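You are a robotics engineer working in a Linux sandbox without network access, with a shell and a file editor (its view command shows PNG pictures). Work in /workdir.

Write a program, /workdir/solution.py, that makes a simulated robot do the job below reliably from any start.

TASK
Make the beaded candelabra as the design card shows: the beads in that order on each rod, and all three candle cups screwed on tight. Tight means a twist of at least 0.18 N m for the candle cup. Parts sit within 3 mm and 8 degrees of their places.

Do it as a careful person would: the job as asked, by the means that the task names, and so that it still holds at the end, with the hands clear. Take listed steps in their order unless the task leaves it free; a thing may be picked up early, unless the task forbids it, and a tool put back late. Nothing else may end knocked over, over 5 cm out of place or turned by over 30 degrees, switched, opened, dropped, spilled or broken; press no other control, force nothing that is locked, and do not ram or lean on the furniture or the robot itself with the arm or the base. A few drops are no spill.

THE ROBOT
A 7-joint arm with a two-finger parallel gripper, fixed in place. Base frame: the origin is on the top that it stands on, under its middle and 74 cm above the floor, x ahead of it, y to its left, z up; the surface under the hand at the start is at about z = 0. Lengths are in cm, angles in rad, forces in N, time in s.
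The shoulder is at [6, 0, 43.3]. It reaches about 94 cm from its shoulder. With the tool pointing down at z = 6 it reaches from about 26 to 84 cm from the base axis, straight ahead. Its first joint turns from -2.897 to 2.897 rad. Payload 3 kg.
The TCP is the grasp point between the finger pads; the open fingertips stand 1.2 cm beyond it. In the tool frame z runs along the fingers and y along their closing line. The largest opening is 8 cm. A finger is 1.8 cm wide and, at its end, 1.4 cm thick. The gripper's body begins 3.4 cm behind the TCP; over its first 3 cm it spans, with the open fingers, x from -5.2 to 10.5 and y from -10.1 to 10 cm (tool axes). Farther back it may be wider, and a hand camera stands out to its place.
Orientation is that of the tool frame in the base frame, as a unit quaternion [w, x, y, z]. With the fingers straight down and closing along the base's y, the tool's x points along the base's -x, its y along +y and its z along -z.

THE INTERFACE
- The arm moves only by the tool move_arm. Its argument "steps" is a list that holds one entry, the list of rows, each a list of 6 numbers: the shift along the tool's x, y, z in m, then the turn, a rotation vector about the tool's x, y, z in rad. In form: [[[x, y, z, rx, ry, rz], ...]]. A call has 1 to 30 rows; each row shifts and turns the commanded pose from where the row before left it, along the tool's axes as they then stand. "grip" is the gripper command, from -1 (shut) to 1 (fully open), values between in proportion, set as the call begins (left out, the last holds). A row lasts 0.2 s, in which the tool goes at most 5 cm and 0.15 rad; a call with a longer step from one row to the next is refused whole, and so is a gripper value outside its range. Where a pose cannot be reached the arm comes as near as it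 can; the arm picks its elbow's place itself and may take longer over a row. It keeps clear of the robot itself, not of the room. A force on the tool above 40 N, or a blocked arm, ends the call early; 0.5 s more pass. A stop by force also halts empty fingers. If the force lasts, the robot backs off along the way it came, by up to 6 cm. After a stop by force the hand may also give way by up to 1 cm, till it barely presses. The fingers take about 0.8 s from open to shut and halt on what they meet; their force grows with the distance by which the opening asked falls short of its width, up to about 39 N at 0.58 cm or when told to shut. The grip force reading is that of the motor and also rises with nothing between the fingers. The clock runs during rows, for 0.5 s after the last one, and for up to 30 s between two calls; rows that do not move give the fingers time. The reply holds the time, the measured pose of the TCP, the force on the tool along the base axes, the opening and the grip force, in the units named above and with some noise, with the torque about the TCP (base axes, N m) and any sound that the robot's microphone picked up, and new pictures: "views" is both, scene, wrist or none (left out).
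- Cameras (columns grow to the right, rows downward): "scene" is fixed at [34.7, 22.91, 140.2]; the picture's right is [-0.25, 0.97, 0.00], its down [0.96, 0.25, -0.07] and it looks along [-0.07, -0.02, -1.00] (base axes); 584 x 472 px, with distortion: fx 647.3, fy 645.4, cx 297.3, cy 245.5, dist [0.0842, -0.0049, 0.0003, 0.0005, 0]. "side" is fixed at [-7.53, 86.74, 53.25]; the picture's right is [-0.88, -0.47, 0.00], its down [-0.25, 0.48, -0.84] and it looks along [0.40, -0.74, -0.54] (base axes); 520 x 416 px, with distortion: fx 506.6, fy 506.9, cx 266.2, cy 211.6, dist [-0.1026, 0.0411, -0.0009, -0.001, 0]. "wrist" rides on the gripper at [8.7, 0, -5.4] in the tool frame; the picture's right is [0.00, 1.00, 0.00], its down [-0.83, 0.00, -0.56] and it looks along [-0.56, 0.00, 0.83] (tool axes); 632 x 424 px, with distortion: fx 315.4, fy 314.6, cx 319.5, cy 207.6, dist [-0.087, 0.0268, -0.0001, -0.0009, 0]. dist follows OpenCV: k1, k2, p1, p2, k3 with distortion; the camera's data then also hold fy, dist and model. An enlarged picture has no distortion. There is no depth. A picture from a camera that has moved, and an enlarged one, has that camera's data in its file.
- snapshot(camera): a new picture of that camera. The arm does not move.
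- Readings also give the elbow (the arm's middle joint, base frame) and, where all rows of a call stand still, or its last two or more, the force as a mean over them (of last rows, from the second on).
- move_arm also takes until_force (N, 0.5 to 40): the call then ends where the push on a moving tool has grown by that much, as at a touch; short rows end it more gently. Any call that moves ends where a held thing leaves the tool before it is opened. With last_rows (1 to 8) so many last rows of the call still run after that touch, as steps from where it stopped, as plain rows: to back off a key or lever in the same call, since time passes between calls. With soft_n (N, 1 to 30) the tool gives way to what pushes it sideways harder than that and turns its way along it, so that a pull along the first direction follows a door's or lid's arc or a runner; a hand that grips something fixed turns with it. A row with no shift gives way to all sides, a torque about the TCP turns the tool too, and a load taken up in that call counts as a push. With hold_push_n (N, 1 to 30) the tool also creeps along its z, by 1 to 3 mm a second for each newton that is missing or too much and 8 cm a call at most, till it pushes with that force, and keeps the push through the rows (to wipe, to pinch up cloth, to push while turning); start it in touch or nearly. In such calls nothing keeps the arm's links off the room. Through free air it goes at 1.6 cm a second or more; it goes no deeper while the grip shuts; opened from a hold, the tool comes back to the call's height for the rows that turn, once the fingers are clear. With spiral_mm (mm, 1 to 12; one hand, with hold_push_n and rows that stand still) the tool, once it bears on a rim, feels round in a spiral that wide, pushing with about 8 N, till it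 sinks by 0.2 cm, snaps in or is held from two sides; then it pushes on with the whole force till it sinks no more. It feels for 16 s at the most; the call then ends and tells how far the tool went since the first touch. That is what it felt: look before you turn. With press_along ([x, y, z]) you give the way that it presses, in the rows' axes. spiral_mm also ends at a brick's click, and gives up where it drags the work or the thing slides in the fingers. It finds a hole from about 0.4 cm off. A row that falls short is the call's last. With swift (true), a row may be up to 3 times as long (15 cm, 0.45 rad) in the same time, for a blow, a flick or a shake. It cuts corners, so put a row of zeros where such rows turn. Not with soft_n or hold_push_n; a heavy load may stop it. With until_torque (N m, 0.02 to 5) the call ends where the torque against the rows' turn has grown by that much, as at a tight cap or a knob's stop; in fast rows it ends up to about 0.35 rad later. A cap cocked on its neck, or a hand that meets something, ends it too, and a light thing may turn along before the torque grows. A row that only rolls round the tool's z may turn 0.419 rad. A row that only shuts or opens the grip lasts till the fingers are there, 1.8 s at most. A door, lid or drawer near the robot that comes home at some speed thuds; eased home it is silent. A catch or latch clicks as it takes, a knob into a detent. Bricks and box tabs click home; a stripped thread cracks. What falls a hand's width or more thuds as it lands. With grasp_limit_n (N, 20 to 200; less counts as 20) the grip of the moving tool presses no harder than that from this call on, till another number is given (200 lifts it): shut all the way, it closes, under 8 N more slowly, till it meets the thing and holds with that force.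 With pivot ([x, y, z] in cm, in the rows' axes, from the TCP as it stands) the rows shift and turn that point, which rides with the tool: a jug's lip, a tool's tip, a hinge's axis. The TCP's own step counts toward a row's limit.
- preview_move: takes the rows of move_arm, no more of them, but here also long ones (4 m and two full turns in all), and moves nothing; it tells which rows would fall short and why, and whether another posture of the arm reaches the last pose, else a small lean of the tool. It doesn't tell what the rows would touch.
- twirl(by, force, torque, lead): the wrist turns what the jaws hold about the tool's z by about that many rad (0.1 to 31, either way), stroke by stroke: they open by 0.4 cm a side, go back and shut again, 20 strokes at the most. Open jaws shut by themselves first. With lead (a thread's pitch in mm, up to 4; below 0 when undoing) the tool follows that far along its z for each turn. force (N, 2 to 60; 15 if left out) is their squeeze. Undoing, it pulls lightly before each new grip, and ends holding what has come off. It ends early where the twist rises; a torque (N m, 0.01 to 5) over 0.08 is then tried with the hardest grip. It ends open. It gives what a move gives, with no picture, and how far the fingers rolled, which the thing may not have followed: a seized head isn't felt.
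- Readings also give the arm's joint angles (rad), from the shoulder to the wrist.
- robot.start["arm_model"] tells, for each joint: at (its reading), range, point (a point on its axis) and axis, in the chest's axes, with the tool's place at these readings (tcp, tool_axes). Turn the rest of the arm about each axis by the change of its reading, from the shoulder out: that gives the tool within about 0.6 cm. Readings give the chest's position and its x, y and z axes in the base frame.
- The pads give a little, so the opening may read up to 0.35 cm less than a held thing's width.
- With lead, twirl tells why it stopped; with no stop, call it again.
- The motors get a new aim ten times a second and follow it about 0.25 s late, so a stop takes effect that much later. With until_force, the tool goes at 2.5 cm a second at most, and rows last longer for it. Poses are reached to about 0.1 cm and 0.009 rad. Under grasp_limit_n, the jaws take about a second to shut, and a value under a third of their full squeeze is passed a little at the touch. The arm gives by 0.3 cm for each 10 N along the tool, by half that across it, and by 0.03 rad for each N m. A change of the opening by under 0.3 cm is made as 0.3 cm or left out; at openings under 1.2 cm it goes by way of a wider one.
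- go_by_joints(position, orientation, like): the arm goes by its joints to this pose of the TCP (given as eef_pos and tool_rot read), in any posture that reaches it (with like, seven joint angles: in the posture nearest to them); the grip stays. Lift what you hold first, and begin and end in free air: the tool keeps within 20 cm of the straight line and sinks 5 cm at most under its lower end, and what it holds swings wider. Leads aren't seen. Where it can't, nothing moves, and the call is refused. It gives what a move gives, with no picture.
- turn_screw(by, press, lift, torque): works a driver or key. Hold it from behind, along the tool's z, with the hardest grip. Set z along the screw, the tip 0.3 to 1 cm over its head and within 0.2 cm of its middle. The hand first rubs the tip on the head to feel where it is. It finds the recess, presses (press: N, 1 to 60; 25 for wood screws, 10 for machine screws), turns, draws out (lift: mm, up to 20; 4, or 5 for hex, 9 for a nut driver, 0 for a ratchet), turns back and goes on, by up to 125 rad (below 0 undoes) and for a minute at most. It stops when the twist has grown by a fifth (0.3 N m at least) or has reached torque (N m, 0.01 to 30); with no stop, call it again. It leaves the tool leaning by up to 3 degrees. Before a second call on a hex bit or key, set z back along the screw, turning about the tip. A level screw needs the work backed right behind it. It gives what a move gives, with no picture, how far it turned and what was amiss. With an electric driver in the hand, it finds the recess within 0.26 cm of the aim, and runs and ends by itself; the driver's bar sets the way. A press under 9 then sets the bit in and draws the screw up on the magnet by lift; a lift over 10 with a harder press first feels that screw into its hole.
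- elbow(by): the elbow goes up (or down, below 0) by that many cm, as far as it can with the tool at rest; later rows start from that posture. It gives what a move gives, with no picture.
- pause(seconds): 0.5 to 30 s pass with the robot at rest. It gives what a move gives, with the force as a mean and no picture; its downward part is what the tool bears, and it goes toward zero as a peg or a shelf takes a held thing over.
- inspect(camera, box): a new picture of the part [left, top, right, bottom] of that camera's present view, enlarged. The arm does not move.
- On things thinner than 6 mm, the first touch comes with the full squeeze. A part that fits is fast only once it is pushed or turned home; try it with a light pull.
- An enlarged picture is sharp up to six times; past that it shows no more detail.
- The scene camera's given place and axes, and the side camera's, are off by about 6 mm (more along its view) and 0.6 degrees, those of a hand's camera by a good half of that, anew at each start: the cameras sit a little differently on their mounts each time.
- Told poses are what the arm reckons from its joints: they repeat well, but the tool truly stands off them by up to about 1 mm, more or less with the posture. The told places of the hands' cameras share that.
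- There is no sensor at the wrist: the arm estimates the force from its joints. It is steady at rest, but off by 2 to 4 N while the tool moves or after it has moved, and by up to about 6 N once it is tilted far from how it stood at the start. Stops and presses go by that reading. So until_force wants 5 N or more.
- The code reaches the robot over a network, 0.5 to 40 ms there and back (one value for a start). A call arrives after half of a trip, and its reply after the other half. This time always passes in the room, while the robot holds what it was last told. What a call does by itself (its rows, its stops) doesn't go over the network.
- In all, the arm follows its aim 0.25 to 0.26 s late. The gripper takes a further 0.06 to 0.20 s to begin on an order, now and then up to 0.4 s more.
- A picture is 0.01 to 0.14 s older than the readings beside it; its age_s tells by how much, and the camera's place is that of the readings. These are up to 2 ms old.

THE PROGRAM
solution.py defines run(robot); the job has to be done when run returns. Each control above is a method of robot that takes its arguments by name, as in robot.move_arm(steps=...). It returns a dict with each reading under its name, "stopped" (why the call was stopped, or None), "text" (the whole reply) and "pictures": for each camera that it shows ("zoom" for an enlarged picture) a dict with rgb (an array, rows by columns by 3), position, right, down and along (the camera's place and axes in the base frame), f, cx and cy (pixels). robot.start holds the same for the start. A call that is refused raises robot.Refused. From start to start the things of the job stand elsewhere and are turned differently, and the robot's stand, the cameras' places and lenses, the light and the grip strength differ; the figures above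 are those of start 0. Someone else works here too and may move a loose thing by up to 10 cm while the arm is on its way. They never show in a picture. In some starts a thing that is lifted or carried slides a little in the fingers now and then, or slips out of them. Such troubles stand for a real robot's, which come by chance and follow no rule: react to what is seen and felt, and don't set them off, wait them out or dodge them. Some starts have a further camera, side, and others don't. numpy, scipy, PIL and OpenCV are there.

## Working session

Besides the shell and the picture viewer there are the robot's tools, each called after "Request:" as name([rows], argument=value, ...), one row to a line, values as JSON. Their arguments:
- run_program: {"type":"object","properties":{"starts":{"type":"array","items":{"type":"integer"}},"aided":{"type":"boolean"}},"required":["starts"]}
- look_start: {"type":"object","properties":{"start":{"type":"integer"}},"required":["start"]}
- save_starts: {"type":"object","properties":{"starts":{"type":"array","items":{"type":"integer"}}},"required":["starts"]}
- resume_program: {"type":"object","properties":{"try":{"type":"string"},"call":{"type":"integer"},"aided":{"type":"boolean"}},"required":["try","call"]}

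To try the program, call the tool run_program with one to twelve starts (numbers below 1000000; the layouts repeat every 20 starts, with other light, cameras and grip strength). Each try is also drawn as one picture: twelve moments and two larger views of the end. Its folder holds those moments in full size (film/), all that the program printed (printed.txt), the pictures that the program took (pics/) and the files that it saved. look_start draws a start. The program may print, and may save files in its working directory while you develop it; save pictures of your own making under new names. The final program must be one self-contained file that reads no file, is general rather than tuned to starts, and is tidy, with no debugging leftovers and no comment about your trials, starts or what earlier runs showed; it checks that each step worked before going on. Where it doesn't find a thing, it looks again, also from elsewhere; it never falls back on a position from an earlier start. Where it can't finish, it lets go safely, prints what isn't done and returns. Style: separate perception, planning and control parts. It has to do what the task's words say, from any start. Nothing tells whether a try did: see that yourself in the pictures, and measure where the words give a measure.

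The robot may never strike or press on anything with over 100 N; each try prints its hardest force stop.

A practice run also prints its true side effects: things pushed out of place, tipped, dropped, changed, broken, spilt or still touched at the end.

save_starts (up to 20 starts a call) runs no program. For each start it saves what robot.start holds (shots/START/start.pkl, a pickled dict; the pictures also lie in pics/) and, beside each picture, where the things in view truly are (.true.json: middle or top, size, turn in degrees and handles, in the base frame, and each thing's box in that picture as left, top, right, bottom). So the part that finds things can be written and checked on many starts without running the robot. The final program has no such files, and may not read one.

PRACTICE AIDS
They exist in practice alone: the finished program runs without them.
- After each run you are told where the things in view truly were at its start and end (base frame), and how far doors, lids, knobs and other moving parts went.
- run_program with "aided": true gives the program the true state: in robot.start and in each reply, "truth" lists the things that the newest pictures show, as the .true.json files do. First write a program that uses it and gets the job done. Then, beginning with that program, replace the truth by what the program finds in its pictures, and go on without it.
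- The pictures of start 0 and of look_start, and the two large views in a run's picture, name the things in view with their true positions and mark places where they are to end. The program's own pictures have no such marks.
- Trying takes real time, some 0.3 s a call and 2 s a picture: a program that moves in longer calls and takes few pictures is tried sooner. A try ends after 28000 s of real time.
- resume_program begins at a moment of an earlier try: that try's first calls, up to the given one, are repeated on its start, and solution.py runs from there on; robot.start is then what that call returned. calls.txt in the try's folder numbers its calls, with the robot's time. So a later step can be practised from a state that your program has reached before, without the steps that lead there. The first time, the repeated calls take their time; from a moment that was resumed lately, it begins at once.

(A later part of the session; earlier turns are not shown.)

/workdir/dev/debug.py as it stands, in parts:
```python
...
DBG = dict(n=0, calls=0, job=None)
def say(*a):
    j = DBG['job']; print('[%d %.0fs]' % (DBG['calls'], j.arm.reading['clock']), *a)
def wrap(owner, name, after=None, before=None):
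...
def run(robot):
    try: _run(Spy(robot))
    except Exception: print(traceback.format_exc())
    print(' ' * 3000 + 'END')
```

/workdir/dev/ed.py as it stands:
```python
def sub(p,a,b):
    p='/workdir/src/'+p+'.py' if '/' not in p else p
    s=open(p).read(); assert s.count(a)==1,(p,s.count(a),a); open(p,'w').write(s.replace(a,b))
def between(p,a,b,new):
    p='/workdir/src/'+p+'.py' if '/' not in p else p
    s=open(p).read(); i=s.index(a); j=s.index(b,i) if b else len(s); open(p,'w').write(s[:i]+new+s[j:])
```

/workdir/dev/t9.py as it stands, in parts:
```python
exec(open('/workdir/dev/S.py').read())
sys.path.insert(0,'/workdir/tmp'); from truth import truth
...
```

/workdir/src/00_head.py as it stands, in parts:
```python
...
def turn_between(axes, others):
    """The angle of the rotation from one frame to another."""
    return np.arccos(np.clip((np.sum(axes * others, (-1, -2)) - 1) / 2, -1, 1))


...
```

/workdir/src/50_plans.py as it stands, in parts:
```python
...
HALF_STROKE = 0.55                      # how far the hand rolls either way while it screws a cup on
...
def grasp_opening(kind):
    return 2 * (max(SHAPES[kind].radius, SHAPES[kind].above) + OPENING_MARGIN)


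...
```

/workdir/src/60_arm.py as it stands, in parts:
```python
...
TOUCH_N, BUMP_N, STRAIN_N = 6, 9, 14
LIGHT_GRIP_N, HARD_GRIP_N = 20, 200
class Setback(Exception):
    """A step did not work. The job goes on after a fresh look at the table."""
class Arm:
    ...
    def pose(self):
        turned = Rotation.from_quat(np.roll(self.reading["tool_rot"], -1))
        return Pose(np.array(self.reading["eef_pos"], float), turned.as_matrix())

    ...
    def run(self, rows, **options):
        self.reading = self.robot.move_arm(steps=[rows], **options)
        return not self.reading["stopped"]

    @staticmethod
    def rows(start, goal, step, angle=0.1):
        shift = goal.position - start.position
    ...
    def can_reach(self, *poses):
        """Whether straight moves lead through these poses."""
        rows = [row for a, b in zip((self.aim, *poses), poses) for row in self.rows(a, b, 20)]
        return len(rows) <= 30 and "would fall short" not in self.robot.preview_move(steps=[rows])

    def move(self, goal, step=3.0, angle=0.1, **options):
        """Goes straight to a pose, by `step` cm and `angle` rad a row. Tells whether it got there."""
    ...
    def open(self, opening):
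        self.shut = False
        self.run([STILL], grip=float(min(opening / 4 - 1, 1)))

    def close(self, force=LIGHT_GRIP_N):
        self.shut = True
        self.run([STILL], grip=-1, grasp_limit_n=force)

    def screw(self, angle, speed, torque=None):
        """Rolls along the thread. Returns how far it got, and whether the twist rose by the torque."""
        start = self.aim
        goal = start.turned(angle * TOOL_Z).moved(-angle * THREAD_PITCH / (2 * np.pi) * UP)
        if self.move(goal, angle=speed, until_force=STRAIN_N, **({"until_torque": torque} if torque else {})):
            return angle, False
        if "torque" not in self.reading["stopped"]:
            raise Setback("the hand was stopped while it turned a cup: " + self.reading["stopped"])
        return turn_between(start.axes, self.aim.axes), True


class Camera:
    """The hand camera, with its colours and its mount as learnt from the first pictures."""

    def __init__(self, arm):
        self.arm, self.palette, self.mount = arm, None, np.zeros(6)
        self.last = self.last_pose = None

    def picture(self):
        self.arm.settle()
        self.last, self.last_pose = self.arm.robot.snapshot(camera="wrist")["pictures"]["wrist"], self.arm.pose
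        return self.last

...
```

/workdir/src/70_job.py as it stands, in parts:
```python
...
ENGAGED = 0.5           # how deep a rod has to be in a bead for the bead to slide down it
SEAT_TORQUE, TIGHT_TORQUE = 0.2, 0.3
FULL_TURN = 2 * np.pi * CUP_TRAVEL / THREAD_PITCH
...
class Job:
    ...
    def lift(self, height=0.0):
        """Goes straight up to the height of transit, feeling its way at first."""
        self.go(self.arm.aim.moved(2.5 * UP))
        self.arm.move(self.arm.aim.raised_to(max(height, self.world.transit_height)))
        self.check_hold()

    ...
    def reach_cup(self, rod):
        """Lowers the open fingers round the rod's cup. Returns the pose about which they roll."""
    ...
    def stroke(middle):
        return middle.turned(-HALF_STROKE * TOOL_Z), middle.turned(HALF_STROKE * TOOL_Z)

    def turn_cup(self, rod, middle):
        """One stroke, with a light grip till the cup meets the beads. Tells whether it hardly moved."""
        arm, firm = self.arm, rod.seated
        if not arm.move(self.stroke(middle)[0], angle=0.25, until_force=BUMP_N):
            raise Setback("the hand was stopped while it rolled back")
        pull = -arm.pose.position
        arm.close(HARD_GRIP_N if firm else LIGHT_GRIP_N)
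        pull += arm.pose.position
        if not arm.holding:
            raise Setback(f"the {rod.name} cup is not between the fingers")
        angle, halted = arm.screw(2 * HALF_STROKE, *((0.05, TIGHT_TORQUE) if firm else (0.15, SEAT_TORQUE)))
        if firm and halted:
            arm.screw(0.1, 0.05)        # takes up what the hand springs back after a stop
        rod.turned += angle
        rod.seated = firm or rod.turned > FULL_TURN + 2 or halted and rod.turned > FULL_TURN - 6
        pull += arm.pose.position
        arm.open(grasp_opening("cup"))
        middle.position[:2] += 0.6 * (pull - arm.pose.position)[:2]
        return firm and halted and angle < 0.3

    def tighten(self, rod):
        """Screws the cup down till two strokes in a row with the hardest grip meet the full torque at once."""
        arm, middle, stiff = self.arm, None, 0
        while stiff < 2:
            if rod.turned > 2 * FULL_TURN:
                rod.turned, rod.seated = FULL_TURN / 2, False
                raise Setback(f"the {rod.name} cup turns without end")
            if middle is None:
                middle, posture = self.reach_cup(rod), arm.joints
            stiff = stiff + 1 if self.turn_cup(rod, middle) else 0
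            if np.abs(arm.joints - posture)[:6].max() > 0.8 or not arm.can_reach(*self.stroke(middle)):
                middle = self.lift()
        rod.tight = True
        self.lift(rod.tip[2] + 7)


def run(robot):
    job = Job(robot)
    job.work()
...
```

```bash
cd /workdir && cat src/45_world.py src/50_plans.py src/40_arm_model.py
```

```text
def prism_distance(sideways, above):
    """The distance to an upright prism, from those to its wall and to its top."""
    return np.where((sideways > 0) & (above > 0), np.hypot(sideways, above), np.maximum(sideways, above))


class World:
    """All that stands on the table, and how far points in space are from it."""
    FAR = 4.0       # greater distances are not told apart

    def __init__(self, base, mats, card, clutter, parts, rods):
        self.base, self.mats, self.card, self.parts, self.rods = base, mats, card, parts, rods
        self.slack = 0.0        # how far the hand may enter the clutter's hull, which is wider than the clutter
        free = [(clutter <= z).astype(np.uint8) for z in range(32)]
        beside = [np.minimum(cv2.distanceTransform(f, cv2.DIST_L2, 5) * CELL, self.FAR) for f in free]
        self.clutter = np.array(
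            [np.min([np.hypot(beside[z - k], max(k - 1, 0)) for k in range(min(z, 4) + 1)], 0)
             - np.clip(clutter - z - 0.5, 0, cv2.distanceTransform(1 - free[z], cv2.DIST_L2, 5) * CELL)
             for z in range(32)], np.float32)

    def with_slack(self, slack):
        world = copy(self)
        world.slack = slack
        return world

    def floor(self, xy, margin=0.0):
        """The height of the table, a mat or the base under points."""
        return np.max([slab.top * (slab.outside(xy[..., :2]) < margin) for slab in (self.base, *self.mats)], 0)

    def resting_heights(self, part):
        """The least and the greatest height at which a part's middle lies if it rests on what is under it."""
        phase = np.linspace(0, 2 * np.pi, 32)[:, None, None]
        first, second = across(part.axis)
        radii, heights = SHAPES[part.kind].profile.T[..., None]
        skin = (radii * (np.cos(phase) * first + np.sin(phase) * second) + heights * part.axis).reshape(-1, 3)
        return [np.max(self.floor(part.centre + skin, margin) - skin[:, 2]) for margin in (-0.25, 0.25)]

    def pillars(self, without):
        """The rods with their loads, the loose parts and the arm's column as (place, radius, top)."""
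        yield SHOULDER[:2], COLUMN_RADIUS, 52.0
        cup = SHAPES["cup"]
        for rod in self.rods:
            if rod is not without:
                seat = rod.seat(rod.beads)[2]
                yield rod.tip[:2], 1.55 if rod.beads else 0.0, seat
                if rod.has_cup:
                    yield rod.tip[:2], cup.widest, seat + 1.3
                    yield rod.tip[:2], cup.radius, seat + cup.below + cup.above
                yield rod.tip[:2], 0.75, rod.tip[2]
        for part in self.parts:
            if part is not without:
                shape = SHAPES[part.kind]
                yield part.centre[:2], shape.widest, part.centre[2] + shape.above + 0.2

    def distance(self, points, without=None):
        """The distance of points from all but the table, the mats and one rod or part."""
        flat = points.reshape(-1, 3)
        x, y, z = np.array(flat.T, np.float32, order="C")
        index = (z, (x - GRID_ORIGIN[0]) / CELL + 0.5, (y - GRID_ORIGIN[1]) / CELL + 0.5)
        nearest = self.clutter.ravel()[np.ravel_multi_index([i.astype(int) for i in index], self.clutter.shape, "clip")]
        nearest += self.slack
        for slab in (self.base, STAND):
            near = np.flatnonzero(z < slab.top + self.FAR)
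            nearest[near] = np.minimum(nearest[near], prism_distance(slab.outside(flat[near, :2]), z[near] - slab.top))
        if self.card:
            nearest = np.minimum(nearest, self.card.distance(flat))
        low, high = (np.array([extreme(x), extreme(y), extreme(z)]) for extreme in (np.min, np.max))
        for place, radius, top in self.pillars(without):
            reach = radius + self.FAR
            if low[2] < top + self.FAR and np.all((place > low[:2] - reach) & (place < high[:2] + reach)):
                square = (x - float(place[0])) ** 2 + (y - float(place[1])) ** 2
                near = np.flatnonzero((square < reach ** 2) & (z < top + self.FAR))
                nearest[near] = np.minimum(nearest[near], prism_distance(np.sqrt(square[near]) - radius, z[near] - top))
        return nearest.reshape(points.shape[:-1])

    def above_floor(self, points, margin):
        """The height of points over what lies under them, as far as it is small."""
        heights = points[..., 2].copy()
        low = heights < BASE_TOP + 2.5
        heights[low] -= self.floor(points[low], margin)
        return heights

    def body_room(self, positions, axes):
        """For poses of the hand: the room round its body."""
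        points = positions[:, None] + BODY_POINTS @ np.swapaxes(axes, 1, 2)
        return np.minimum(self.distance(points), self.above_floor(points, 0.5)).min(1)

    def finger_room(self, positions, axes, opening, target=None):
        """For poses of the hand: the room round its fingers and under them."""
        points = positions[:, None] + finger_points(round(opening, 1)) @ np.swapaxes(axes, 1, 2)
        return self.distance(points, target).min(1), self.above_floor(points, 0.05).min(1)

    def link_room(self, joints):
        """For rows of joint angles: the room round the forearm and the wrist."""
        positions, axes, elbows, wrists = forward_kinematics(joints)
        centres = np.stack([(elbows + wrists) / 2, wrists, positions - HAND_LENGTH * axes[..., 2]], 1)
        points = (centres[:, :, None] + LINK_RADIUS * spread_directions(30)[8:]).reshape(len(joints), -1, 3)
        return np.minimum(self.distance(points), points[..., 2] - MAT_TOP).min(1)

    @property
    def transit_height(self):
        """The height of the TCP at which the hand and its load pass over the candelabra."""
        return ROD_TIPS[1] + 4 + 2.5 * self.rods[1].has_cup


THREADING_PITCH = np.radians(40)        # the most that the tool may lean while it threads a bead
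CUP_PITCH = np.radians(5)
OPENING_MARGIN = 0.45
HALF_STROKE = 0.55                      # how far the hand rolls either way while it screws a cup on
ROD_VIEWS = np.array([[0, -3.0, 7.5], [0, 1.5, 5.5]])       # where the camera sights a tip, in the tool frame


@dataclass
class Hold:
    """How a part sits between the fingers, in the tool frame. The axis points toward the wrist."""
    kind: str
    centre: np.ndarray
    axis: np.ndarray

    @property
    def threadable(self):
        limit = CUP_PITCH if self.kind == "cup" else THREADING_PITCH
        return angle_between(self.axis, -TOOL_Z) < limit + 0.05 and abs(self.axis[1]) < 0.35

    @property
    def mouth(self):
        """The lower end of its hole."""
        return self.centre - SHAPES[self.kind].below * self.axis

    @staticmethod
    def of(kind, pose, centre, axis):
        axis = axis @ pose.axes
        return Hold(kind, pose.to_tool(centre), -axis if kind != "cup" and axis[2] > 0 else axis)


@dataclass
class Plan:
    """A pose to come down to from above, and the joint angles with which to set out."""
    pose: Pose
    joints: np.ndarray = None
    cost: float = 0.0


def crowding(room, least, ample):
    """A cost that grows from nothing at ample room and is infinite below the least."""
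    return np.where(room < least, np.inf, 3 * ramp(room, ample, least) ** 2)


def posture_costs(world, joints):
    """How awkward rows of joint angles are."""
    margin = np.minimum(joints - JOINT_LOW, JOINT_HIGH - joints)
    return (crowding(margin, 0.02, np.array([0.3, 0.3, 0.3, 0.1, 0.3, 0.2, 0.4])).sum(1) / 2
            + crowding(world.link_room(joints), -1.0, 2.5) + crowding(forward_kinematics(joints)[2][:, 2], 35, 60)
            + 0.35 * np.abs(joints[:, 2]) + 0.2 * np.abs(joints[:, 4]))


def choose_posture(world, pose, now, refused, height):
    """The best joint angles above a pose from which the arm can sink to it, and their cost."""
    low, high = inverse_kinematics(pose), inverse_kinematics(pose.raised_to(max(height, world.transit_height)))
    if not len(low) or not len(high):
        return None, np.inf
    change = np.abs(high[:, None] - low)[..., [0, 2, 4, 5, 6]].sum(-1)
    costs = np.min(posture_costs(world, low) + 0.2 * change + np.where(change > 3.5, np.inf, 0), 1)
    costs += 0.5 * posture_costs(world, high) + 0.04 * np.abs(high - now).sum(1)
    for plan in refused:
        if plan.joints is not None:
            costs += 1.5 * ramp(np.abs(high - plan.joints)[:, :5].max(1), 1.0, 0.3)
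    return high[np.argmin(costs)], costs.min()


def best_plan(world, positions, axes, costs, opening, target, now, refused=(), height=0.0):
    """The cheapest of many poses, counting the room for the hand and the posture of the arm."""
    for plan in refused:
        costs = costs + (turn_between(axes, plan.pose.axes) < 0.3) * (6 if plan.joints is None else 0.7)
    order = np.argsort(costs)
    best, postures, bound = Plan(None, None, np.inf), {}, np.inf
    for batch in np.array_split(order, np.arange(300, len(order), 300)):
        if not costs[batch[0]] < bound:
            break
        beside, below = world.finger_room(positions[batch], axes[batch], opening, target)
        totals = costs[batch] + crowding(beside, 0.08, 0.9) + 0.15 * crowding(below, 0.1, 0.5)
        batch, totals = batch[totals < bound], totals[totals < bound]
        if len(batch):
            totals += crowding(world.body_room(positions[batch], axes[batch]), 0.3, 2.2)
        for i in np.argsort(totals):
            if not totals[i] < bound:
                break
            pose = Pose(positions[batch[i]], axes[batch[i]])
            key = np.rint(np.append(pose.axes * 6, pose.position / 4)).astype(int).tobytes()
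            if key not in postures:
                postures[key] = choose_posture(world, pose, now, refused, height)
            joints, cost = postures[key]
            if totals[i] + cost < best.cost:
                best = Plan(pose, joints, totals[i] + cost)
            bound = best.cost - 0.3 - 0.7 * min(min(c for _, c in postures.values()), 3)
    return best if best.pose else None


def grasp_frames(part):
    """Tool axes that close on a part across its hole or, where it lies on its side, any way."""
    level = unit(np.cross(part.axis, UP)) if part.axis[2] < 0.9995 else TOOL_X
    spin = np.radians(np.arange(0, 360, 5))
    closing = turn(np.outer(spin, part.axis)) @ level
    if part.kind in ("teal", "green") and part.axis[2] < 0.9:
        closing = np.concatenate([closing, turn(np.outer(spin[::2], UP)) @ level])
    if part.kind == "blue" and part.axis[2] < 0.35:
        closing = np.concatenate([closing, [part.axis, -part.axis]])
    closing = closing[np.abs(closing[:, 2]) < 0.45]
    steepest = unit(closing * closing[:, 2:] - UP)
    along_hole = np.arctan2(np.cross(steepest, closing) @ part.axis, -steepest @ part.axis)
    leans = np.column_stack([np.tile(np.radians(np.arange(-55, 56, 5)), (len(closing), 1)), along_hole])[..., None]
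    z = np.cos(leans) * steepest[:, None] + np.sin(leans) * np.cross(closing, steepest)[:, None]
    y = np.broadcast_to(closing[:, None], z.shape)
    frames = np.stack([np.cross(y, z), y, z], -1).reshape(-1, 3, 3)
    return frames[frames[:, 2, 2] < -0.5]


def grasp_opening(kind):
    return 2 * (max(SHAPES[kind].radius, SHAPES[kind].above) + OPENING_MARGIN)


def plan_grasp(world, part, now, refused=(), like=None):
    """The best way to grip a part: at best along its hole, so that it can be threaded at once."""
    shape, axes = SHAPES[part.kind], grasp_frames(part)
    held = part.axis @ axes
    if part.kind != "cup":
        held *= -np.sign(held[:, 2:] + 1e-9)
    pitch, skew = np.arctan2(held[:, 0], -held[:, 2]), np.abs(held[:, 1])
    limit = CUP_PITCH if part.kind == "cup" else THREADING_PITCH
    direct = (np.abs(pitch) < limit) & (skew < 0.1)
    rights_itself = (pitch > np.radians(-42)) & (pitch < np.radians(66)) & (skew < 0.25)
    costs = np.where(direct, 0, np.where(rights_itself, 4, 9)) + 5 * np.minimum(pitch ** 2, 0.5)
    costs += 1.5 * (1 + axes[:, 2, 2]) + 8 * axes[:, 2, 1] ** 2
    if like:
        costs += np.minimum(4 * turn_between(axes, like.axes), 1.5)
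    if part.kind == "cup":
        contacts = np.array([[0, 0, 0.6]])
        costs[np.abs(pitch) > 0.55] = np.inf
    else:
        depths = [d for d in (0.35, 0.6, 0.75, 0.85) if d + shape.above > 1.25]
        contacts = np.array([[x, 0, z] for x in (0, -0.3, 0.3, -0.55, 0.55) for z in depths])
    positions = part.centre - np.einsum("nij,cj->nci", axes, contacts)
    costs = costs[:, None] + 6 * contacts[:, 0] ** 2 + 0.6 * (contacts[:, 2] - contacts[:, 2].min())
    plans = (best_plan(world.with_slack(slack), positions.reshape(-1, 3), np.repeat(axes, len(contacts), 0),
                       costs.ravel(), grasp_opening(part.kind), part, now, refused) for slack in (0, 0.8, 2, 4))
    return next(filter(None, plans), None)


def plan_look(world, point, now, refused=()):
    """A pose at the height of transit from which the camera looks down on a point."""
    pitches = np.radians([0, 15, -15])
    axes = turn(np.outer(np.radians(np.arange(0, 360, 20)), UP))[:, None] @ turn(np.outer(pitches, TOOL_Y)) @ DOWN
    axes = axes.reshape(-1, 3, 3)
    positions = np.tile([*point[:2], world.transit_height + 1], (len(axes), 1))
    return best_plan(world.with_slack(2), positions, axes, 10 * (1 + axes[:, 2, 2]), 4.0, None, now, refused)


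def upright_frames(hold, step):
    """Tool axes, all the way round, with which a held part stands upright."""
    return turn(np.outer(np.radians(np.arange(0, 360, step)), UP)) @ DOWN @ turn_onto(hold.axis, -TOOL_Z)


def plan_threading(world, rod, hold, now, refused=()):
    """The pose in which to let go of a part on a rod."""
    deepest = min(rod.bare - 0.15, 2.6) if hold.kind != "cup" else rod.bare
    depths = np.array([d for d in (deepest, 1.8, 1.1) if d <= deepest])
    axes = upright_frames(hold, 7.5)
    positions = (rod.tip - axes @ hold.mouth)[:, None] - depths[:, None] * UP
    costs = np.tile(0.6 * (deepest - depths), len(axes))
    for tip in ROD_VIEWS:
        costs += np.repeat(crowding(world.body_room(rod.tip - axes @ tip, axes), 0.3, 1.5), len(depths))
    positions, axes = positions.reshape(-1, 3), np.repeat(axes, len(depths), 0)
    for roll in (-1.1, 1.1) if hold.kind == "cup" else ():
        costs += crowding(world.body_room(positions, axes @ turn(roll * HALF_STROKE * TOOL_Z)), 0.3, 2.2) / 2
    return best_plan(world, positions, axes, costs, grasp_opening(hold.kind), rod, now, refused,
                     rod.tip[2] + ROD_VIEWS[0, 2])


def plan_turning(world, rod, now, refused=()):
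    """The pose about which the hand rolls to screw a cup on."""
    return plan_threading(world, rod, Hold("cup", 0.75 * TOOL_Z, -TOOL_Z), now, refused)


def free_spots(world, near, count):
    """Level places with room round them, the best first."""
    xy = GRID[::8, ::8].reshape(-1, 2)
    xy = xy[world.floor(xy, 3.0) == world.floor(xy, -3.0)]
    spots = np.column_stack([xy, world.floor(xy)])
    ring = np.concatenate([r * spread_directions(24)[:12] for r in (1.0, 4.0, 8.0)]) + UP
    reach = np.linalg.norm(xy - SHOULDER[:2], axis=1)
    costs = (3 * np.mean(ramp(world.distance(spots[:, None] + ring), 4, 0), 1) + 3 * ramp(np.abs(reach - 44), 8, 30)
             + crowding(world.distance(spots + UP), 3.0, 4.0) + 0.015 * np.linalg.norm(xy - near[:2], axis=1)
             + 0.7 * (spots[:, 2] == 0) + 9 * (spots[:, 2] > MAT_TOP))
    chosen = []
    while len(chosen) < count and costs.min() < np.inf:
        chosen.append((spots[np.argmin(costs)], costs.min()))
        costs[np.linalg.norm(spots - chosen[-1][0], axis=1) < 5] = np.inf
    return chosen


def plan_set_down(world, hold, near, now, refused=()):
    """The pose in which to put a part on a free spot, so that it stands upright if it can."""
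    leans = DOWN @ turn(np.outer(np.radians(np.arange(-30, 56, 2.5)), TOOL_Y))
    frames = np.concatenate([(turn(np.outer(np.radians(np.arange(0, 360, 15)), UP))[:, None] @ leans).reshape(-1, 3, 3),
                             upright_frames(hold, 15)])
    upness = (frames @ hold.axis)[:, 2]
    tilt = np.arccos(np.minimum(upness if hold.kind == "cup" else np.abs(upness), 1))
    costs = np.where(tilt < 0.38, 25 * tilt ** 2, 9 + 4 * np.abs(np.pi / 2 - tilt)) + (1 + frames[:, 2, 2])
    fingertips = (finger_points(3.0) @ np.swapaxes(frames, 1, 2))[..., 2].min(1)
    offsets = -frames @ hold.centre
    offsets[:, 2] = np.maximum(offsets[:, 2] + SHAPES[hold.kind].depth(upness), 0.12 - fingertips)
    spots = free_spots(world, near, 6)
    if not spots:
        return None
    return best_plan(world, np.concatenate([spot + offsets for spot, _ in spots]), np.tile(frames, (len(spots), 1, 1)),
                     np.concatenate([costs + cost for _, cost in spots]), grasp_opening(hold.kind), None, now, refused)


def path_clearance(world, positions, axes):
    """The least room that the hand and a load in it have along a path."""
    return np.min([world.body_room(positions, axes), *world.finger_room(positions, axes, 4.0),
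                   world.distance(positions + 2 * axes[..., 2])])


def nearest_posture(pose, like):
    joints = inverse_kinematics(pose, 240)
    return joints[np.argmin(np.sum((joints - like) ** 2, 1))] if len(joints) else None


def plan_transit(world, start, now, goal, joints):
    """The poses above start and goal between which the joints can turn straight, and the goal's angles."""
    best = None
    for height in world.transit_height + np.array([0, 3, 6, 10, 14, 18]):
        ends = start.raised_to(height), goal.raised_to(height)
        first, last = nearest_posture(ends[0], now), nearest_posture(ends[1], joints)
        if first is None or last is None:
            continue
        path = np.linspace(first, last, 30)
        positions, axes, _, _ = forward_kinematics(path)
        over_base = world.base.outside(positions[:, :2]) < 18
        room = min(path_clearance(world, positions, axes), world.link_room(path).min() + 2.5,
                   np.min(positions[over_base, 2] - world.transit_height + 3.5, initial=9))
        if best is None or room > best[0] + 0.3:
            best = room, *ends, last
        if room > 2.4:
            break
    return best[1:] if best else (start.raised_to(world.transit_height), goal, joints)


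def survey_poses():
    """Two arcs of places from which the hand camera sees the whole table."""
    arcs = [(a, 22, 0, 14) for a in range(-80, 101, 15)] + [(a, 46, np.pi, 19) for a in range(100, -81, -20)]
    for azimuth, reach, facing, pitch in arcs:
        heading = turn(UP * np.radians(azimuth))
        axes = heading @ turn(UP * facing) @ turn(TOOL_Y * np.radians(pitch)) @ DOWN
        yield Pose(SHOULDER + heading @ [reach, 0, -1.3] - axes @ CAMERA_PLACE, axes)


# ======================================================================================
# Planning
# ======================================================================================

SHOULDER = np.array([6.0, 0.0, 43.3])
UPPER_ARM, FOREARM, ELBOW_OFFSET, WRIST_OFFSET, HAND_LENGTH = 31.6, 38.4, 8.25, 8.8, 20.7
JOINT_LOW = np.array([-2.862, -1.728, -2.862, 0.105, -2.862, -0.576, -3.648])
JOINT_HIGH = np.array([2.862, 1.728, 2.862, 3.037, 2.862, 3.124, 2.077])
COLUMN_RADIUS, LINK_RADIUS = 8.5, 6.5
DOWN = np.diag([-1.0, 1.0, -1.0])
TOOL_X, TOOL_Y, TOOL_Z = np.eye(3)
FINGER_REACH = 1.15
CAMERA_PLACE = np.array([8.7, 0.0, -5.4])


def forward_kinematics(joints):
    """For rows of joint angles: the tool's positions and axes, the elbows and the wrists."""
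    steps = [turn(np.outer(joints[:, i], TOOL_Y if i % 2 else TOOL_Z)) for i in range(7)]
    upper = steps[0] @ steps[1] @ steps[2]
    elbows = SHOULDER + upper @ [ELBOW_OFFSET, 0, UPPER_ARM]
    fore = upper @ steps[3]
    wrists = elbows + fore @ [-ELBOW_OFFSET, 0, FOREARM]
    hand = fore @ steps[4] @ steps[5]
    return wrists + hand @ [-WRIST_OFFSET, 0, HAND_LENGTH], hand @ steps[6], elbows, wrists


def inverse_kinematics(pose, count=120):
    """Rows of joint angles that reach a pose, for evenly spread angles of the last joint."""
    q7 = np.linspace(JOINT_LOW[6], JOINT_HIGH[6], count)
    x6, z6 = np.outer(np.cos(q7), pose.axes[:, 0]) - np.outer(np.sin(q7), pose.axes[:, 1]), pose.axes[:, 2]
    y6 = np.cross(z6, x6)
    wrist = pose.position - HAND_LENGTH * z6 + WRIST_OFFSET * x6 - SHOULDER
    upper, fore = np.hypot(UPPER_ARM, ELBOW_OFFSET), np.hypot(FOREARM, ELBOW_OFFSET)
    rows = []
    with np.errstate(invalid="ignore", divide="ignore"):
        q4 = (np.arccos((np.sum(wrist ** 2, 1) - upper ** 2 - fore ** 2) / (2 * upper * fore))
              + np.arctan2(ELBOW_OFFSET, UPPER_ARM) + np.arctan2(ELBOW_OFFSET, FOREARM))
        wrist_x = ELBOW_OFFSET * (np.cos(q4) - 1) - UPPER_ARM * np.sin(q4)
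        wrist_z = ELBOW_OFFSET * np.sin(q4) + UPPER_ARM * np.cos(q4) + FOREARM
        a, b = wrist @ z6, -np.sum(wrist * x6, 1)
        for branch in (1, -1):
            q6 = (np.arctan2(b, a) + branch * np.arccos(wrist_z / np.hypot(a, b)) + 1.8) % (2 * np.pi) - 1.8
            z5 = np.outer(np.cos(q6), z6) - np.sin(q6)[:, None] * x6
            x5, x4 = np.cross(y6, z5), (wrist - wrist_z[:, None] * z5) / wrist_x[:, None]
            y4 = np.cross(z5, x4)
            q5 = np.arctan2(np.sum(x5 * y4, 1), np.sum(x5 * x4, 1))
            z3 = np.cos(q4)[:, None] * z5 - np.sin(q4)[:, None] * x4
            for lean in (1, -1):
                q1 = np.arctan2(lean * z3[:, 1], lean * z3[:, 0])
                y2 = np.column_stack([-np.sin(q1), np.cos(q1), 0 * q1])
                q3 = np.arctan2(-np.sum(y4 * np.cross(y2, z3), 1), np.sum(y4 * y2, 1))
                rows.append(np.column_stack([q1, lean * np.arccos(z3[:, 2]), q3, q4, q5, q6, q7]))
        rows = np.concatenate(rows)
        return rows[np.all((rows > JOINT_LOW) & (rows < JOINT_HIGH), 1)]


def box_points(low, high, step):
    """Points on the faces of a box in the tool frame, but for the face toward the wrist."""
    ranges = [np.linspace(a, b, int(np.ceil((b - a) / s)) + 1) for a, b, s in zip(low, high, (step, step, 1.5 * step))]
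    points = np.stack(np.meshgrid(*ranges), -1).reshape(-1, 3)
    return points[np.any(np.isclose(points, low)[:, :2], 1) | np.any(np.isclose(points, high), 1)]


def hand_body():
    """Points on the gripper's body, its camera and the last link, in the tool frame."""
    boxes = (((-3.2, -10.2, -10.5), (3.2, 10.2, -3.4)), ((-5.2, -1.7, -9.5), (-3.2, 1.7, -4.2)),
             ((7.0, -1.7, -9.0), (11.6, 1.7, -4.4)), ((3.2, -1.0, -11.5), (8.5, 1.0, -5.5)),
             ((-4.0, 4.0, -16.0), (4.0, 8.8, -11.0)))
    link = [(4.7 * np.cos(a), 4.7 * np.sin(a), z) for a in np.arange(0, 6.2, 0.4) for z in np.arange(-25.5, -10, 3)]
    return np.concatenate([box_points(low, high, 1.61) for low, high in boxes] + [link])


@lru_cache(None)
def finger_points(opening):
    one = np.concatenate([box_points((-0.9, 0, -1.0), (0.9, 1.4, FINGER_REACH), 0.72),
                          box_points((-1.05, 0, -3.4), (1.05, 2.4, -1.4), 1.2)]) + TOOL_Y * opening / 2
    return np.concatenate([one, one * [1, -1, 1]])


BODY_POINTS = hand_body()
```

```bash
cd /workdir && cat dev/debug.py dev/build.sh tmp/x_cup.py tmp/x_undo.py dev/ed.py; ls runs; grep -v '^ *$' runs/019_start5/printed.txt | tail -75 | cut -c1-220
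```

```text
# ---- development only ----
import pickle, time, functools, traceback
np.set_printoptions(precision=2, suppress=True, linewidth=200)
DBG = dict(n=0, calls=0, job=None)
def say(*a):
    j = DBG['job']; print('[%d %.0fs]' % (DBG['calls'], j.arm.reading['clock']), *a)
def wrap(owner, name, after=None, before=None):
    f = owner[name] if isinstance(owner, dict) else getattr(owner, name)
    def g(*a, **k):
        pre = before(*a, **k) if before else None
        t = time.process_time(); r = f(*a, **k); DBG['dt'] = time.process_time() - t; DBG['pre'] = pre
        if after: after(r, *a, **k)
        return r
    if isinstance(owner, dict): owner[name] = g
    else: setattr(owner, name, g)
G = globals()
def keep(tag, **d):
    DBG['n'] += 1; name = 'd%03d_%s.pkl' % (DBG['n'], tag); pickle.dump(d, open(name, 'wb')); return name[:4]
def pack(e):
    v = e.view; return dict(origin=v.origin, axes=v.axes, focal=v.focal, centre=v.centre, png=cv2.imencode('.jpg', v.rgb, [1, 97, cv2.IMWRITE_JPEG_SAMPLING_FACTOR, 0x111111])[1])
def _fit(r, kind, ev, guess, axes, span):
    j = DBG['job']
    n = keep('fit', kind=kind, views=[pack(e) for e in ev], guess=guess, axes=axes, span=span, cast=j.camera.palette.cast, centre=r.centre, axis=r.axis, sightings=r.sightings, pose=(j.arm.pose.position, j.arm.pose.axes), held=j.arm.holding, gap=j.arm.reading['finger_gap'], score=r.score)
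    say(n, 'fit', kind, 'n%d' % len(ev), 'c', r.centre, 'd', r.centre - guess, 'ax', r.axis, 'sc %.2f/%.2f' % (r.score, r.rival), '%.1fs' % DBG['dt'])
wrap(G, 'fit_part', _fit)
def _rod(r, e, rod, span):
    n = keep('rod', views=[pack(e)], tip=rod.tip.copy(), beads=rod.beads, design=rod.design, span=span, found=r[0][1])
    say(n, 'rod', triangulate([r[0]], rod.tip[2], 1.), 'sc %.2f' % r[1], 'free', triangulate([DBG.get('ls', r[0]), r[0]], None, 1.) if span < .5 else ''); DBG['ls'] = r[0]
wrap(G, 'fit_rod', _rod)
def _plan(name):
    def h(r, world, *a, **k):
        if r is None: say(name, 'NONE', '%.1fs' % DBG['dt']); return
        A = r.pose.axes
        say(name, r.pose.position, 'yaw %.0f pitch %.0f roll %.0f' % tuple(np.degrees([np.arctan2(-A[0, 1], A[1, 1]), np.arcsin(A[2, 0]), np.arcsin(A[2, 1])])), 'cost %.1f' % r.cost, 'q', r.joints.round(1), '%.1fs' % DBG['dt'])
    wrap(G, name, h)
for _n in ('plan_grasp', 'plan_threading', 'plan_set_down', 'plan_look'): _plan(_n)
def _hold(r, j):
    say('hold', j.hold.centre, j.hold.axis, 'was', DBG['pre'].centre, DBG['pre'].axis, 'gap', j.arm.reading['finger_gap'])
wrap(Job, 'examine_hold', _hold, lambda j: j.hold)
def _creep(r, arm, goal, way, halts):
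    say('creep', r, 'left', arm.pose.position - goal.position, 'of %.2f' % halts[-1], 'F', arm.reading['ft_force'], 'tilt %.3f' % turn_between(arm.pose.axes, goal.axes))
wrap(Arm, 'creep', _creep)
wrap(Job, 'turn_cup', lambda r, j, rod, m: say('stroke %.1f' % rod.turned, rod.seated, r, m.position, j.arm.joints.round(1), 'F', DBG.get('F')))
wrap(Arm, 'screw', lambda r, arm, *a: DBG.update(F=(arm.reading['ft_force'], arm.reading['moment'][2], arm.reading['gripper_force'])))
wrap(Job, 'fetch', before=lambda j, kind: say('==== fetch', kind))
def _int(r, j, pics):
    say('base', r.base.centre, '%.1f' % np.degrees(r.base.yaw), 'sc %.2f' % r.base.score, 'mount', j.camera.mount, ' '.join('%s(%.0f,%.0f)%.2f' % (p.kind, *p.centre[:2], p.score) for p in r.parts), '%.1fs' % DBG['dt'])
wrap(Job, 'interpret', _int, lambda j, pics: keep('survey', pics=[dict(p) for p in pics]))
class Spy:
    def __init__(s, r): s.r = r; s.start = r.start; s.Refused = r.Refused
    def __getattr__(s, n):
        def f(**k):
            try: r = getattr(s.r, n)(**k)
            except s.r.Refused as e:
                DBG['calls'] += 1; say('REFUSED', n, str(e)[:200]); raise
            DBG['calls'] += 1
            odd = [t for t in r['text'].split('\n') if not t.startswith(('clock', 'eef_pos', 'tool_rot', 'ft_force', 'moment', 'finger_gap', 'gripper_force', 'joint', 'elbow', 'chest', 'mean force', 'every row', 'fingers rolled', 'strokes', 'stops so far'))]
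            if n not in ('snapshot', 'inspect', 'twirl') and odd and 'changed by as much' not in odd[0] and 'torque grew' not in odd[0]: say('!!', n, r.get('eef_pos'), r.get('ft_force'), r.get('finger_gap'), [o[:230] for o in odd])
            return r
        return f
wrap(Job, '__init__', lambda r, j, robot: DBG.update(job=j))
_run = run
def run(robot):
    try: _run(Spy(robot))
    except Exception: print(traceback.format_exc())
    print(' ' * 3000 + 'END')
#!/bin/bash
# build.sh [extra files...]: debug build; "final" gives the plain program
cd /workdir; cat src/*.py > solution.py
if [ "$1" != final ]; then cat dev/debug.py "$@" >> solution.py; fi
python3 -m py_compile solution.py && wc -l solution.py

wrap(Job, '__init__', lambda r, j, robot: [setattr(rod, 'beads', len(rod.design)) for rod in j.rods])

def _undo(r, j, rod):
    arm = j.arm; m = j.reach_cup(rod); arm.move(m.turned(0.3 * TOOL_Z)); z0 = arm.reading['moment'][2]; arm.close(200); out = []
    for k in range(24):
        arm.move(arm.aim.turned(-0.03 * TOOL_Z)); out.append('%.2f' % (z0 - arm.reading['moment'][2]))
    say('UNDO', *out); arm.open(3.8); j.lift(rod.tip[2] + 7)
wrap(Job, 'tighten', _undo)
def sub(p,a,b):
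    p='/workdir/src/'+p+'.py' if '/' not in p else p
    s=open(p).read(); assert s.count(a)==1,(p,s.count(a),a); open(p,'w').write(s.replace(a,b))
def between(p,a,b,new):
    p='/workdir/src/'+p+'.py' if '/' not in p else p
    s=open(p).read(); i=s.index(a); j=s.index(b,i) if b else len(s); open(p,'w').write(s[:i]+new+s[j:])
002_start0
003_start0
004_start0
004_start13
004_start15
004_start17
004_start2
004_start4
004_start6
004_start8
005_start4
006_start4
007_start4
008_start4
009_start5
010_start5
011_start1
011_start10
011_start11
011_start12
011_start14
011_start16
011_start18
011_start19
011_start3
011_start7
011_start9
012_start18
012_start5
012_start9
013_start5
014_start5
015_start5
016_start5
017_start5
018_start5
019_start5
[403 1444s] stroke 6.1 False False [38.02 21.71 12.56] [ 0.   0.4  0.4  2.7 -0.8  0.2 -2.4] F ([-2.4, -0.9, 1.6], -0.13, 19.6)
[408 1450s] stroke 7.2 False False [38.05 21.72 12.56] [ 0.   0.4  0.4  2.7 -0.8  0.2 -2.4] F ([0.0, -0.2, 2.4], -0.23, 17.5)
[413 1457s] stroke 8.2 False False [38.06 21.71 12.56] [ 0.   0.4  0.4  2.7 -0.8  0.2 -2.4] F ([-0.6, -0.7, 1.5], -0.17, 19.0)
[418 1463s] stroke 9.3 False False [38.03 21.71 12.56] [ 0.   0.4  0.4  2.7 -0.9  0.2 -2.4] F ([-1.9, -1.7, 3.0], -0.21, 19.4)
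[423 1469s] stroke 10.4 False False [38.02 21.7  12.56] [-0.   0.4  0.4  2.7 -0.9  0.2 -2.4] F ([-1.9, 0.0, 2.3], -0.28, 19.9)
[428 1476s] stroke 11.5 False False [38.03 21.7  12.56] [-0.   0.4  0.4  2.7 -0.9  0.2 -2.4] F ([-0.7, 0.7, 1.3], -0.17, 18.9)
[433 1482s] stroke 12.6 False False [38.06 21.7  12.56] [-0.   0.4  0.4  2.7 -0.9  0.2 -2.4] F ([-0.5, 0.3, 1.6], -0.24, 20.0)
[438 1488s] stroke 13.7 False False [38.02 21.73 12.56] [-0.   0.4  0.4  2.7 -0.9  0.2 -2.4] F ([-0.4, 1.2, 3.3], -0.13, 19.2)
[443 1494s] stroke 14.8 False False [38.03 21.72 12.56] [-0.   0.4  0.4  2.7 -0.9  0.2 -2.4] F ([-0.9, -2.7, 1.5], -0.18, 18.9)
[448 1501s] stroke 15.9 False False [38.02 21.73 12.56] [-0.   0.4  0.4  2.7 -0.9  0.2 -2.4] F ([2.2, 0.0, 1.7], -0.19, 19.5)
[453 1507s] stroke 17.0 False False [37.98 21.72 12.56] [-0.   0.4  0.4  2.7 -0.9  0.2 -2.4] F ([-1.3, -1.0, 2.0], -0.22, 19.7)
[458 1513s] stroke 18.1 False False [38.06 21.71 12.56] [-0.   0.4  0.4  2.7 -0.9  0.2 -2.4] F ([-0.6, -0.7, 1.0], -0.16, 19.0)
[463 1519s] stroke 19.2 False False [38.02 21.69 12.56] [-0.   0.4  0.4  2.7 -0.9  0.2 -2.4] F ([-2.7, 0.4, 2.3], -0.06, 19.0)
[468 1525s] stroke 20.4 False False [38.05 21.69 12.56] [-0.   0.4  0.4  2.7 -0.9  0.2 -2.4] F ([-1.3, -1.1, 0.5], -0.13, 19.1)
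[473 1531s] stroke 21.5 False False [38.05 21.68 12.56] [-0.   0.4  0.4  2.7 -0.9  0.2 -2.4] F ([-1.4, -0.7, 1.3], -0.23, 20.2)
[478 1537s] stroke 22.6 False False [38.   21.67 12.56] [-0.   0.4  0.4  2.7 -0.9  0.2 -2.4] F ([-6.3, 1.2, 1.8], -0.23, 19.6)
[483 1543s] stroke 23.7 False False [38.   21.69 12.56] [-0.1  0.4  0.5  2.7 -0.9  0.2 -2.4] F ([-1.9, 0.5, 2.0], -0.1, 20.2)
[488 1549s] stroke 24.8 False False [38.04 21.69 12.56] [-0.1  0.4  0.5  2.7 -0.9  0.2 -2.4] F ([-2.9, -1.0, 3.0], -0.29, 19.5)
[493 1556s] stroke 25.7 True False [38.04 21.69 12.56] [-0.1  0.4  0.5  2.6 -0.9  0.2 -2.5] F ([-2.4, 0.6, 3.4], -0.22, 20.7)
[499 1562s] stroke 25.9 True True [37.98 21.7  12.56] [-0.2  0.4  0.6  2.6 -1.   0.3 -3.1] F ([0.0, -2.0, 1.3], 0.24, 41.1)
[505 1568s] stroke 26.1 True True [37.98 21.7  12.56] [-0.2  0.4  0.6  2.6 -1.   0.3 -3.1] F ([-0.1, -0.9, 2.4], 0.3, 40.9)
[509 1572s] plan_threading [38.02 21.72 12.55] yaw -120 pitch 0 roll 0 cost 0.8 q [-0.4  0.2  0.9  2.8 -0.4  0.3 -3.3] 0.0s
[513 1574s] d017 fit cup n1 c [38.02 21.57 11.68] d [-0.   -0.15 -0.12] ax [0.01 0.01 1.  ] sc 3.16/0.00 0.1s
[516 1579s] creep True left [0.01 0.03 0.09] of 0.00 F [-1.4, -1.1, 1.6] tilt 0.009
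[542 1598s] UNDO 0.27 0.37 0.37 0.36 0.36 0.24 0.22 0.26 0.21 0.22 0.14 0.18 0.11 0.18 0.08 0.11 0.13 0.03 0.01 0.06 0.06 0.12 0.13 0.04
[545 1602s] ==== fetch cup
[546 1603s] plan_grasp [40.5 47.5  3.7] yaw 160 pitch 0 roll 0 cost 0.3 q [ 1.   0.5 -0.   2.1  0.   0.6 -1.9] 0.0s
[554 1611s] d018 fit cup n1 c [40.44 47.4   3.19] d [-0.06 -0.1   0.09] ax [ 0.02 -0.01  1.  ] sc 3.15/1.50 0.6s
[554 1611s] plan_grasp [40.41 47.41  3.7 ] yaw 160 pitch 0 roll 0 cost 0.1 q [ 1.   0.5 -0.   2.1  0.   0.6 -1.9] 0.0s
[558 1618s] d019 fit cup n2 c [40.4  47.43  2.99] d [-0.01  0.01 -0.11] ax [ 0.02 -0.01  1.  ] sc 3.07/0.93 0.6s
[558 1618s] plan_grasp [40.45 47.41  3.67] yaw 160 pitch 0 roll 0 cost 0.1 q [ 1.   0.5 -0.   2.1  0.   0.6 -1.9] 0.0s
[561 1622s] creep True left [-0.01 -0.09 -0.  ] of 0.00 F [-0.3, -2.0, 1.1] tilt 0.004
[567 1628s] d020 fit cup n1 c [40.32 47.34 18.42] d [-0.09  0.05 -0.12] ax [ 0.   -0.01  1.  ] sc 2.70/0.83 0.2s
[567 1628s] hold [-0.02  0.02  0.68] [ 0.01  0.   -1.  ] was [-0.03  0.    0.6 ] [ 0. -0. -1.] gap 2.48
[567 1628s] plan_threading [34.44 14.01 17.18] yaw -0 pitch 0 roll 0 cost 0.8 q [ 0.5 -0.2  0.   3.   0.   0.4  0.4] 0.0s
[575 1636s] d021 rod [34.74 13.9  15.1 ] sc 0.50 free 
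[578 1638s] d022 rod [34.74 13.88 15.1 ] sc 0.49 free [34.77 13.89 15.06]
[580 1639s] d023 fit cup n1 c [35.01 12.43 19.89] d [ 0.15 -0.   -0.04] ax [ 0. -0.  1.] sc 2.57/0.89 0.3s
[580 1639s] hold [-0.08  0.02  0.66] [ 0.01 -0.   -1.  ] was [-0.02  0.02  0.68] [ 0.01  0.   -1.  ] gap 2.48
[584 1645s] creep False left [-0.05 -0.   -0.67] of -0.90 F [-3.2, 0.2, 1.5] tilt 0.005
[589 1650s] plan_threading [34.75 13.89 17.25] yaw -0 pitch 0 roll 0 cost 0.5 q [ 0.4 -0.2  0.   3.   0.   0.4  0.4] 0.0s
[595 1654s] d024 fit cup n1 c [34.74 13.93 16.69] d [-0.01  0.04 -0.2 ] ax [-0.01  0.    1.  ] sc 3.00/0.00 0.1s
[598 1659s] creep True left [0.06 0.02 0.03] of 0.00 F [-1.0, 0.6, 1.9] tilt 0.003
[602 1666s] stroke 1.7 False False [34.65 13.89 17.24] [ 0.5  0.  -0.   3.   0.   0.2  1. ] F ([2.4, -5.0, 2.3], -0.19, 20.6)
[607 1673s] stroke 2.8 False False [34.66 13.87 17.24] [ 0.4  0.   0.   3.  -0.   0.2  1. ] F ([1.1, -5.4, 4.0], -0.1, 19.6)
[612 1679s] stroke 3.9 False False [34.7  13.86 17.24] [ 0.4  0.   0.   3.  -0.   0.1  1. ] F ([0.3, -3.9, 1.9], -0.19, 19.3)
[617 1687s] stroke 5.0 False False [34.72 13.86 17.24] [ 0.4  0.   0.   3.  -0.   0.2  1. ] F ([-2.6, -6.7, 1.5], -0.22, 19.9)
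[622 1693s] stroke 6.1 False False [34.69 13.85 17.24] [ 0.4  0.   0.1  3.  -0.   0.1  1. ] F ([-0.5, -5.6, 4.5], -0.11, 18.8)
[627 1699s] stroke 7.2 False False [34.69 13.77 17.24] [ 0.4  0.   0.1  3.  -0.   0.2  1. ] F ([0.2, -2.4, 0.7], -0.19, 20.2)
[632 1705s] stroke 8.2 False False [34.6  13.91 17.24] [ 0.4  0.   0.1  3.  -0.   0.2  1. ] F ([-2.7, -2.0, 1.3], -0.13, 17.4)
[637 1713s] stroke 9.3 False False [34.65 13.88 17.24] [ 0.4  0.   0.1  3.  -0.   0.2  1. ] F ([1.1, -6.2, 2.4], -0.11, 17.9)
[642 1719s] stroke 10.4 False False [34.73 13.79 17.24] [ 0.4  0.   0.1  3.  -0.   0.1  1. ] F ([1.1, -2.0, 0.9], -0.22, 17.8)
[647 1725s] stroke 11.5 False False [34.68 13.81 17.24] [ 0.4  0.   0.1  3.  -0.   0.2  1. ] F ([-1.8, 1.5, 1.3], -0.18, 18.8)
[652 1732s] stroke 12.6 False False [34.66 13.83 17.24] [ 0.4  0.   0.1  3.  -0.   0.2  1. ] F ([-1.0, 0.6, 2.5], -0.07, 18.7)
[657 1738s] stroke 13.7 False False [34.64 13.83 17.24] [ 0.4  0.   0.1  3.  -0.   0.1  1. ] F ([0.3, 0.2, 2.2], -0.21, 19.8)
[662 1744s] stroke 14.8 False False [34.66 13.81 17.24] [ 0.3  0.   0.1  3.  -0.   0.2  1. ] F ([-2.7, 0.6, 1.5], -0.18, 19.2)
[667 1750s] stroke 15.9 False False [34.63 13.81 17.24] [ 0.3  0.   0.1  3.  -0.   0.2  1. ] F ([-0.2, -2.7, 1.9], -0.16, 20.0)
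[672 1756s] stroke 17.0 False False [34.67 13.8  17.24] [ 0.3  0.   0.1  3.  -0.   0.1  1. ] F ([4.3, -1.8, 1.3], -0.18, 19.4)
[677 1762s] stroke 18.1 False False [34.69 13.8  17.24] [ 0.3  0.   0.1  3.  -0.   0.2  1. ] F ([-0.9, -0.4, 3.6], -0.21, 17.6)
[682 1768s] stroke 19.2 False False [34.67 13.77 17.24] [ 0.3  0.   0.1  3.  -0.   0.2  1. ] F ([0.3, -0.8, 1.2], -0.2, 19.9)
[687 1774s] stroke 20.4 False False [34.65 13.8  17.24] [ 0.3  0.   0.1  3.  -0.   0.1  1. ] F ([-0.7, 4.3, 0.5], -0.19, 19.5)
[692 1780s] stroke 21.5 False False [34.64 13.8  17.24] [ 0.3  0.   0.1  3.  -0.   0.2  1. ] F ([-1.4, 0.4, 3.1], -0.14, 19.3)
[697 1786s] stroke 22.6 False False [34.64 13.81 17.24] [ 0.3  0.   0.1  3.  -0.   0.2  1. ] F ([0.0, -1.8, 1.6], -0.18, 19.2)
[702 1792s] stroke 23.7 False False [34.65 13.8  17.24] [ 0.3  0.   0.1  3.  -0.   0.1  1. ] F ([1.7, -3.3, 1.4], -0.11, 19.0)
[707 1798s] stroke 24.8 False False [34.7  13.79 17.24] [ 0.3  0.   0.1  3.  -0.   0.2  1. ] F ([-1.5, -1.0, 0.8], -0.19, 19.2)
[712 1805s] stroke 25.9 False False [34.66 13.81 17.24] [ 0.3  0.   0.1  3.  -0.   0.2  1. ] F ([-3.5, -1.6, 1.3], -0.07, 19.1)
[717 1810s] stroke 25.9 True False [34.67 13.84 17.24] [ 0.2  0.   0.2  3.  -0.   0.2  0. ] F ([-1.9, -1.4, 2.6], -0.29, 19.1)
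[723 1815s] stroke 26.2 True True [34.63 13.87 17.24] [ 0.3  0.   0.2  3.  -0.   0.2  0.3] F ([-2.3, 1.2, 3.4], 0.07, 41.1)
[729 1820s] stroke 26.2 True True [34.57 13.85 17.24] [ 0.2  0.   0.2  3.  -0.   0.2  0. ] F ([1.2, -2.4, 0.8], 0.03, 40.8)
[733 1824s] plan_threading [34.59 13.93 17.25] yaw -0 pitch 0 roll 0 cost 0.6 q [ 0.4 -0.2  0.   3.   0.   0.4  0.4] 0.0s
[737 1826s] d025 fit cup n1 c [34.75 13.9  16.36] d [ 0.16 -0.03 -0.14] ax [-0.02  0.    1.  ] sc 3.10/0.00 0.1s
[740 1831s] creep True left [-0.03 -0.04  0.  ] of 0.00 F [0.1, -1.6, 1.6] tilt 0.010
[766 1850s] UNDO 0.08 0.13 0.19 0.16 0.15 0.14 0.17 0.17 0.04 0.19 0.21 0.07 0.13 0.01 0.01 -0.01 0.13 0.18 0.13 -0.01 0.11 -0.02 0.16 0.16
The candelabra is complete.
END
```

```bash
cd /workdir && cat > tmp/e1.py <<'EOF'
import sys; sys.path.insert(0,'/workdir/dev')
from ed import *
sub('60_arm','''        return turn_between(start.axes, self.aim.axes), True
''','''        return turn_between(start.axes, self.aim.axes), True

    def twist_after(self, angle):
        """Rolls a short step along the thread and reads the twist."""
        self.screw(angle, 0.1)
        return self.reading["moment"][2]

    def wring(self, angle, torque, idle):
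        """Rolls in short steps till the twist is that much over its idle reading. Returns angle and twist."""
        step, twists = 0.07, []
        while len(twists) < 4 or np.mean(twists[-4:]) < torque and step * (len(twists) + 1) < angle:
            twists.append(self.twist_after(step) - idle)
        return step * len(twists), np.mean(twists[-4:])
''')
sub('60_arm','''        self.reading = self.robot.move_arm(steps=[rows], **options)
''','''        try:
            self.reading = self.robot.move_arm(steps=[rows], **options)
        except self.robot.Refused as refusal:
            raise Setback(f"a move was refused: {refusal}") from refusal
''')
between('70_job','    def turn_cup(self','def run(robot)','''    def turn_cup(self, rod, middle):
        """One stroke: with a light grip till the cup meets the beads, then with the hardest."""
        arm, lead_in = self.arm, [0.03] * 5 * rod.seated
        if not arm.move(self.stroke(middle)[0], angle=0.25, until_force=BUMP_N):
            raise Setback("the hand was stopped while it rolled back")
        idle = [arm.twist_after(angle) for angle in lead_in]
        pull = -arm.pose.position
        arm.close(HARD_GRIP_N if rod.seated else LIGHT_GRIP_N)
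        pull += arm.pose.position
        if not arm.holding:
            raise Setback(f"the {rod.name} cup is not between the fingers")
        if rod.seated:
            angle, twist = arm.wring(2 * HALF_STROKE - sum(lead_in), AIMED_TORQUE, np.mean(idle))
            rod.tight = twist > LEAST_TORQUE
        else:
            angle, halted = arm.screw(2 * HALF_STROKE, 0.15, SEAT_TORQUE)
            rod.seated = rod.turned + angle > FULL_TURN - 6 * halted
        rod.turned += angle
        pull += arm.pose.position
        arm.open(grasp_opening("cup"))
        middle.position[:2] += 0.6 * (pull - arm.pose.position)[:2]     # the cup draws the hand onto its axis

    def tighten(self, rod):
        arm, middle = self.arm, None
        while not rod.tight:
            if rod.turned > 2 * FULL_TURN:
                rod.turned, rod.seated = FULL_TURN / 2, False
                raise Setback(f"the {rod.name} cup turns without end")
            if middle is None:
                middle, posture = self.reach_cup(rod), arm.joints
            self.turn_cup(rod, middle)
            drifted = np.abs(arm.joints - posture)[:6].max() > 0.8
            if rod.tight or drifted or not arm.can_reach(*self.stroke(middle)):
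                self.lift(rod.tip[2] + 7)
                middle = None


''')
sub('70_job','SEAT_TORQUE, TIGHT_TORQUE = 0.2, 0.3','SEAT_TORQUE, LEAST_TORQUE, AIMED_TORQUE = 0.2, 0.26, 0.31       # in N m; 0.18 counts as tight')
sub('dev/debug.py','''wrap(Job, 'fetch',''','''wrap(Arm, 'twist_after', lambda r, arm, a: DBG.setdefault('tw', []).append(r))
wrap(Arm, 'wring', lambda r, arm, a, t, idle: (say('WRING', np.array(r), 'idle %.2f' % idle, np.array(DBG['tw']) - idle), DBG['tw'].clear()))
wrap(Job, 'fetch',''')
sub('dev/debug.py',"lambda r, j, rod, m: say('stroke %.1f' % rod.turned, rod.seated, r,","lambda r, j, rod, m: say('stroke %.1f' % rod.turned, rod.seated, rod.tight,")
EOF
python3 tmp/e1.py && dev/build.sh tmp/x_cup.py tmp/x_undo.py
```

```text
1816 solution.py
```

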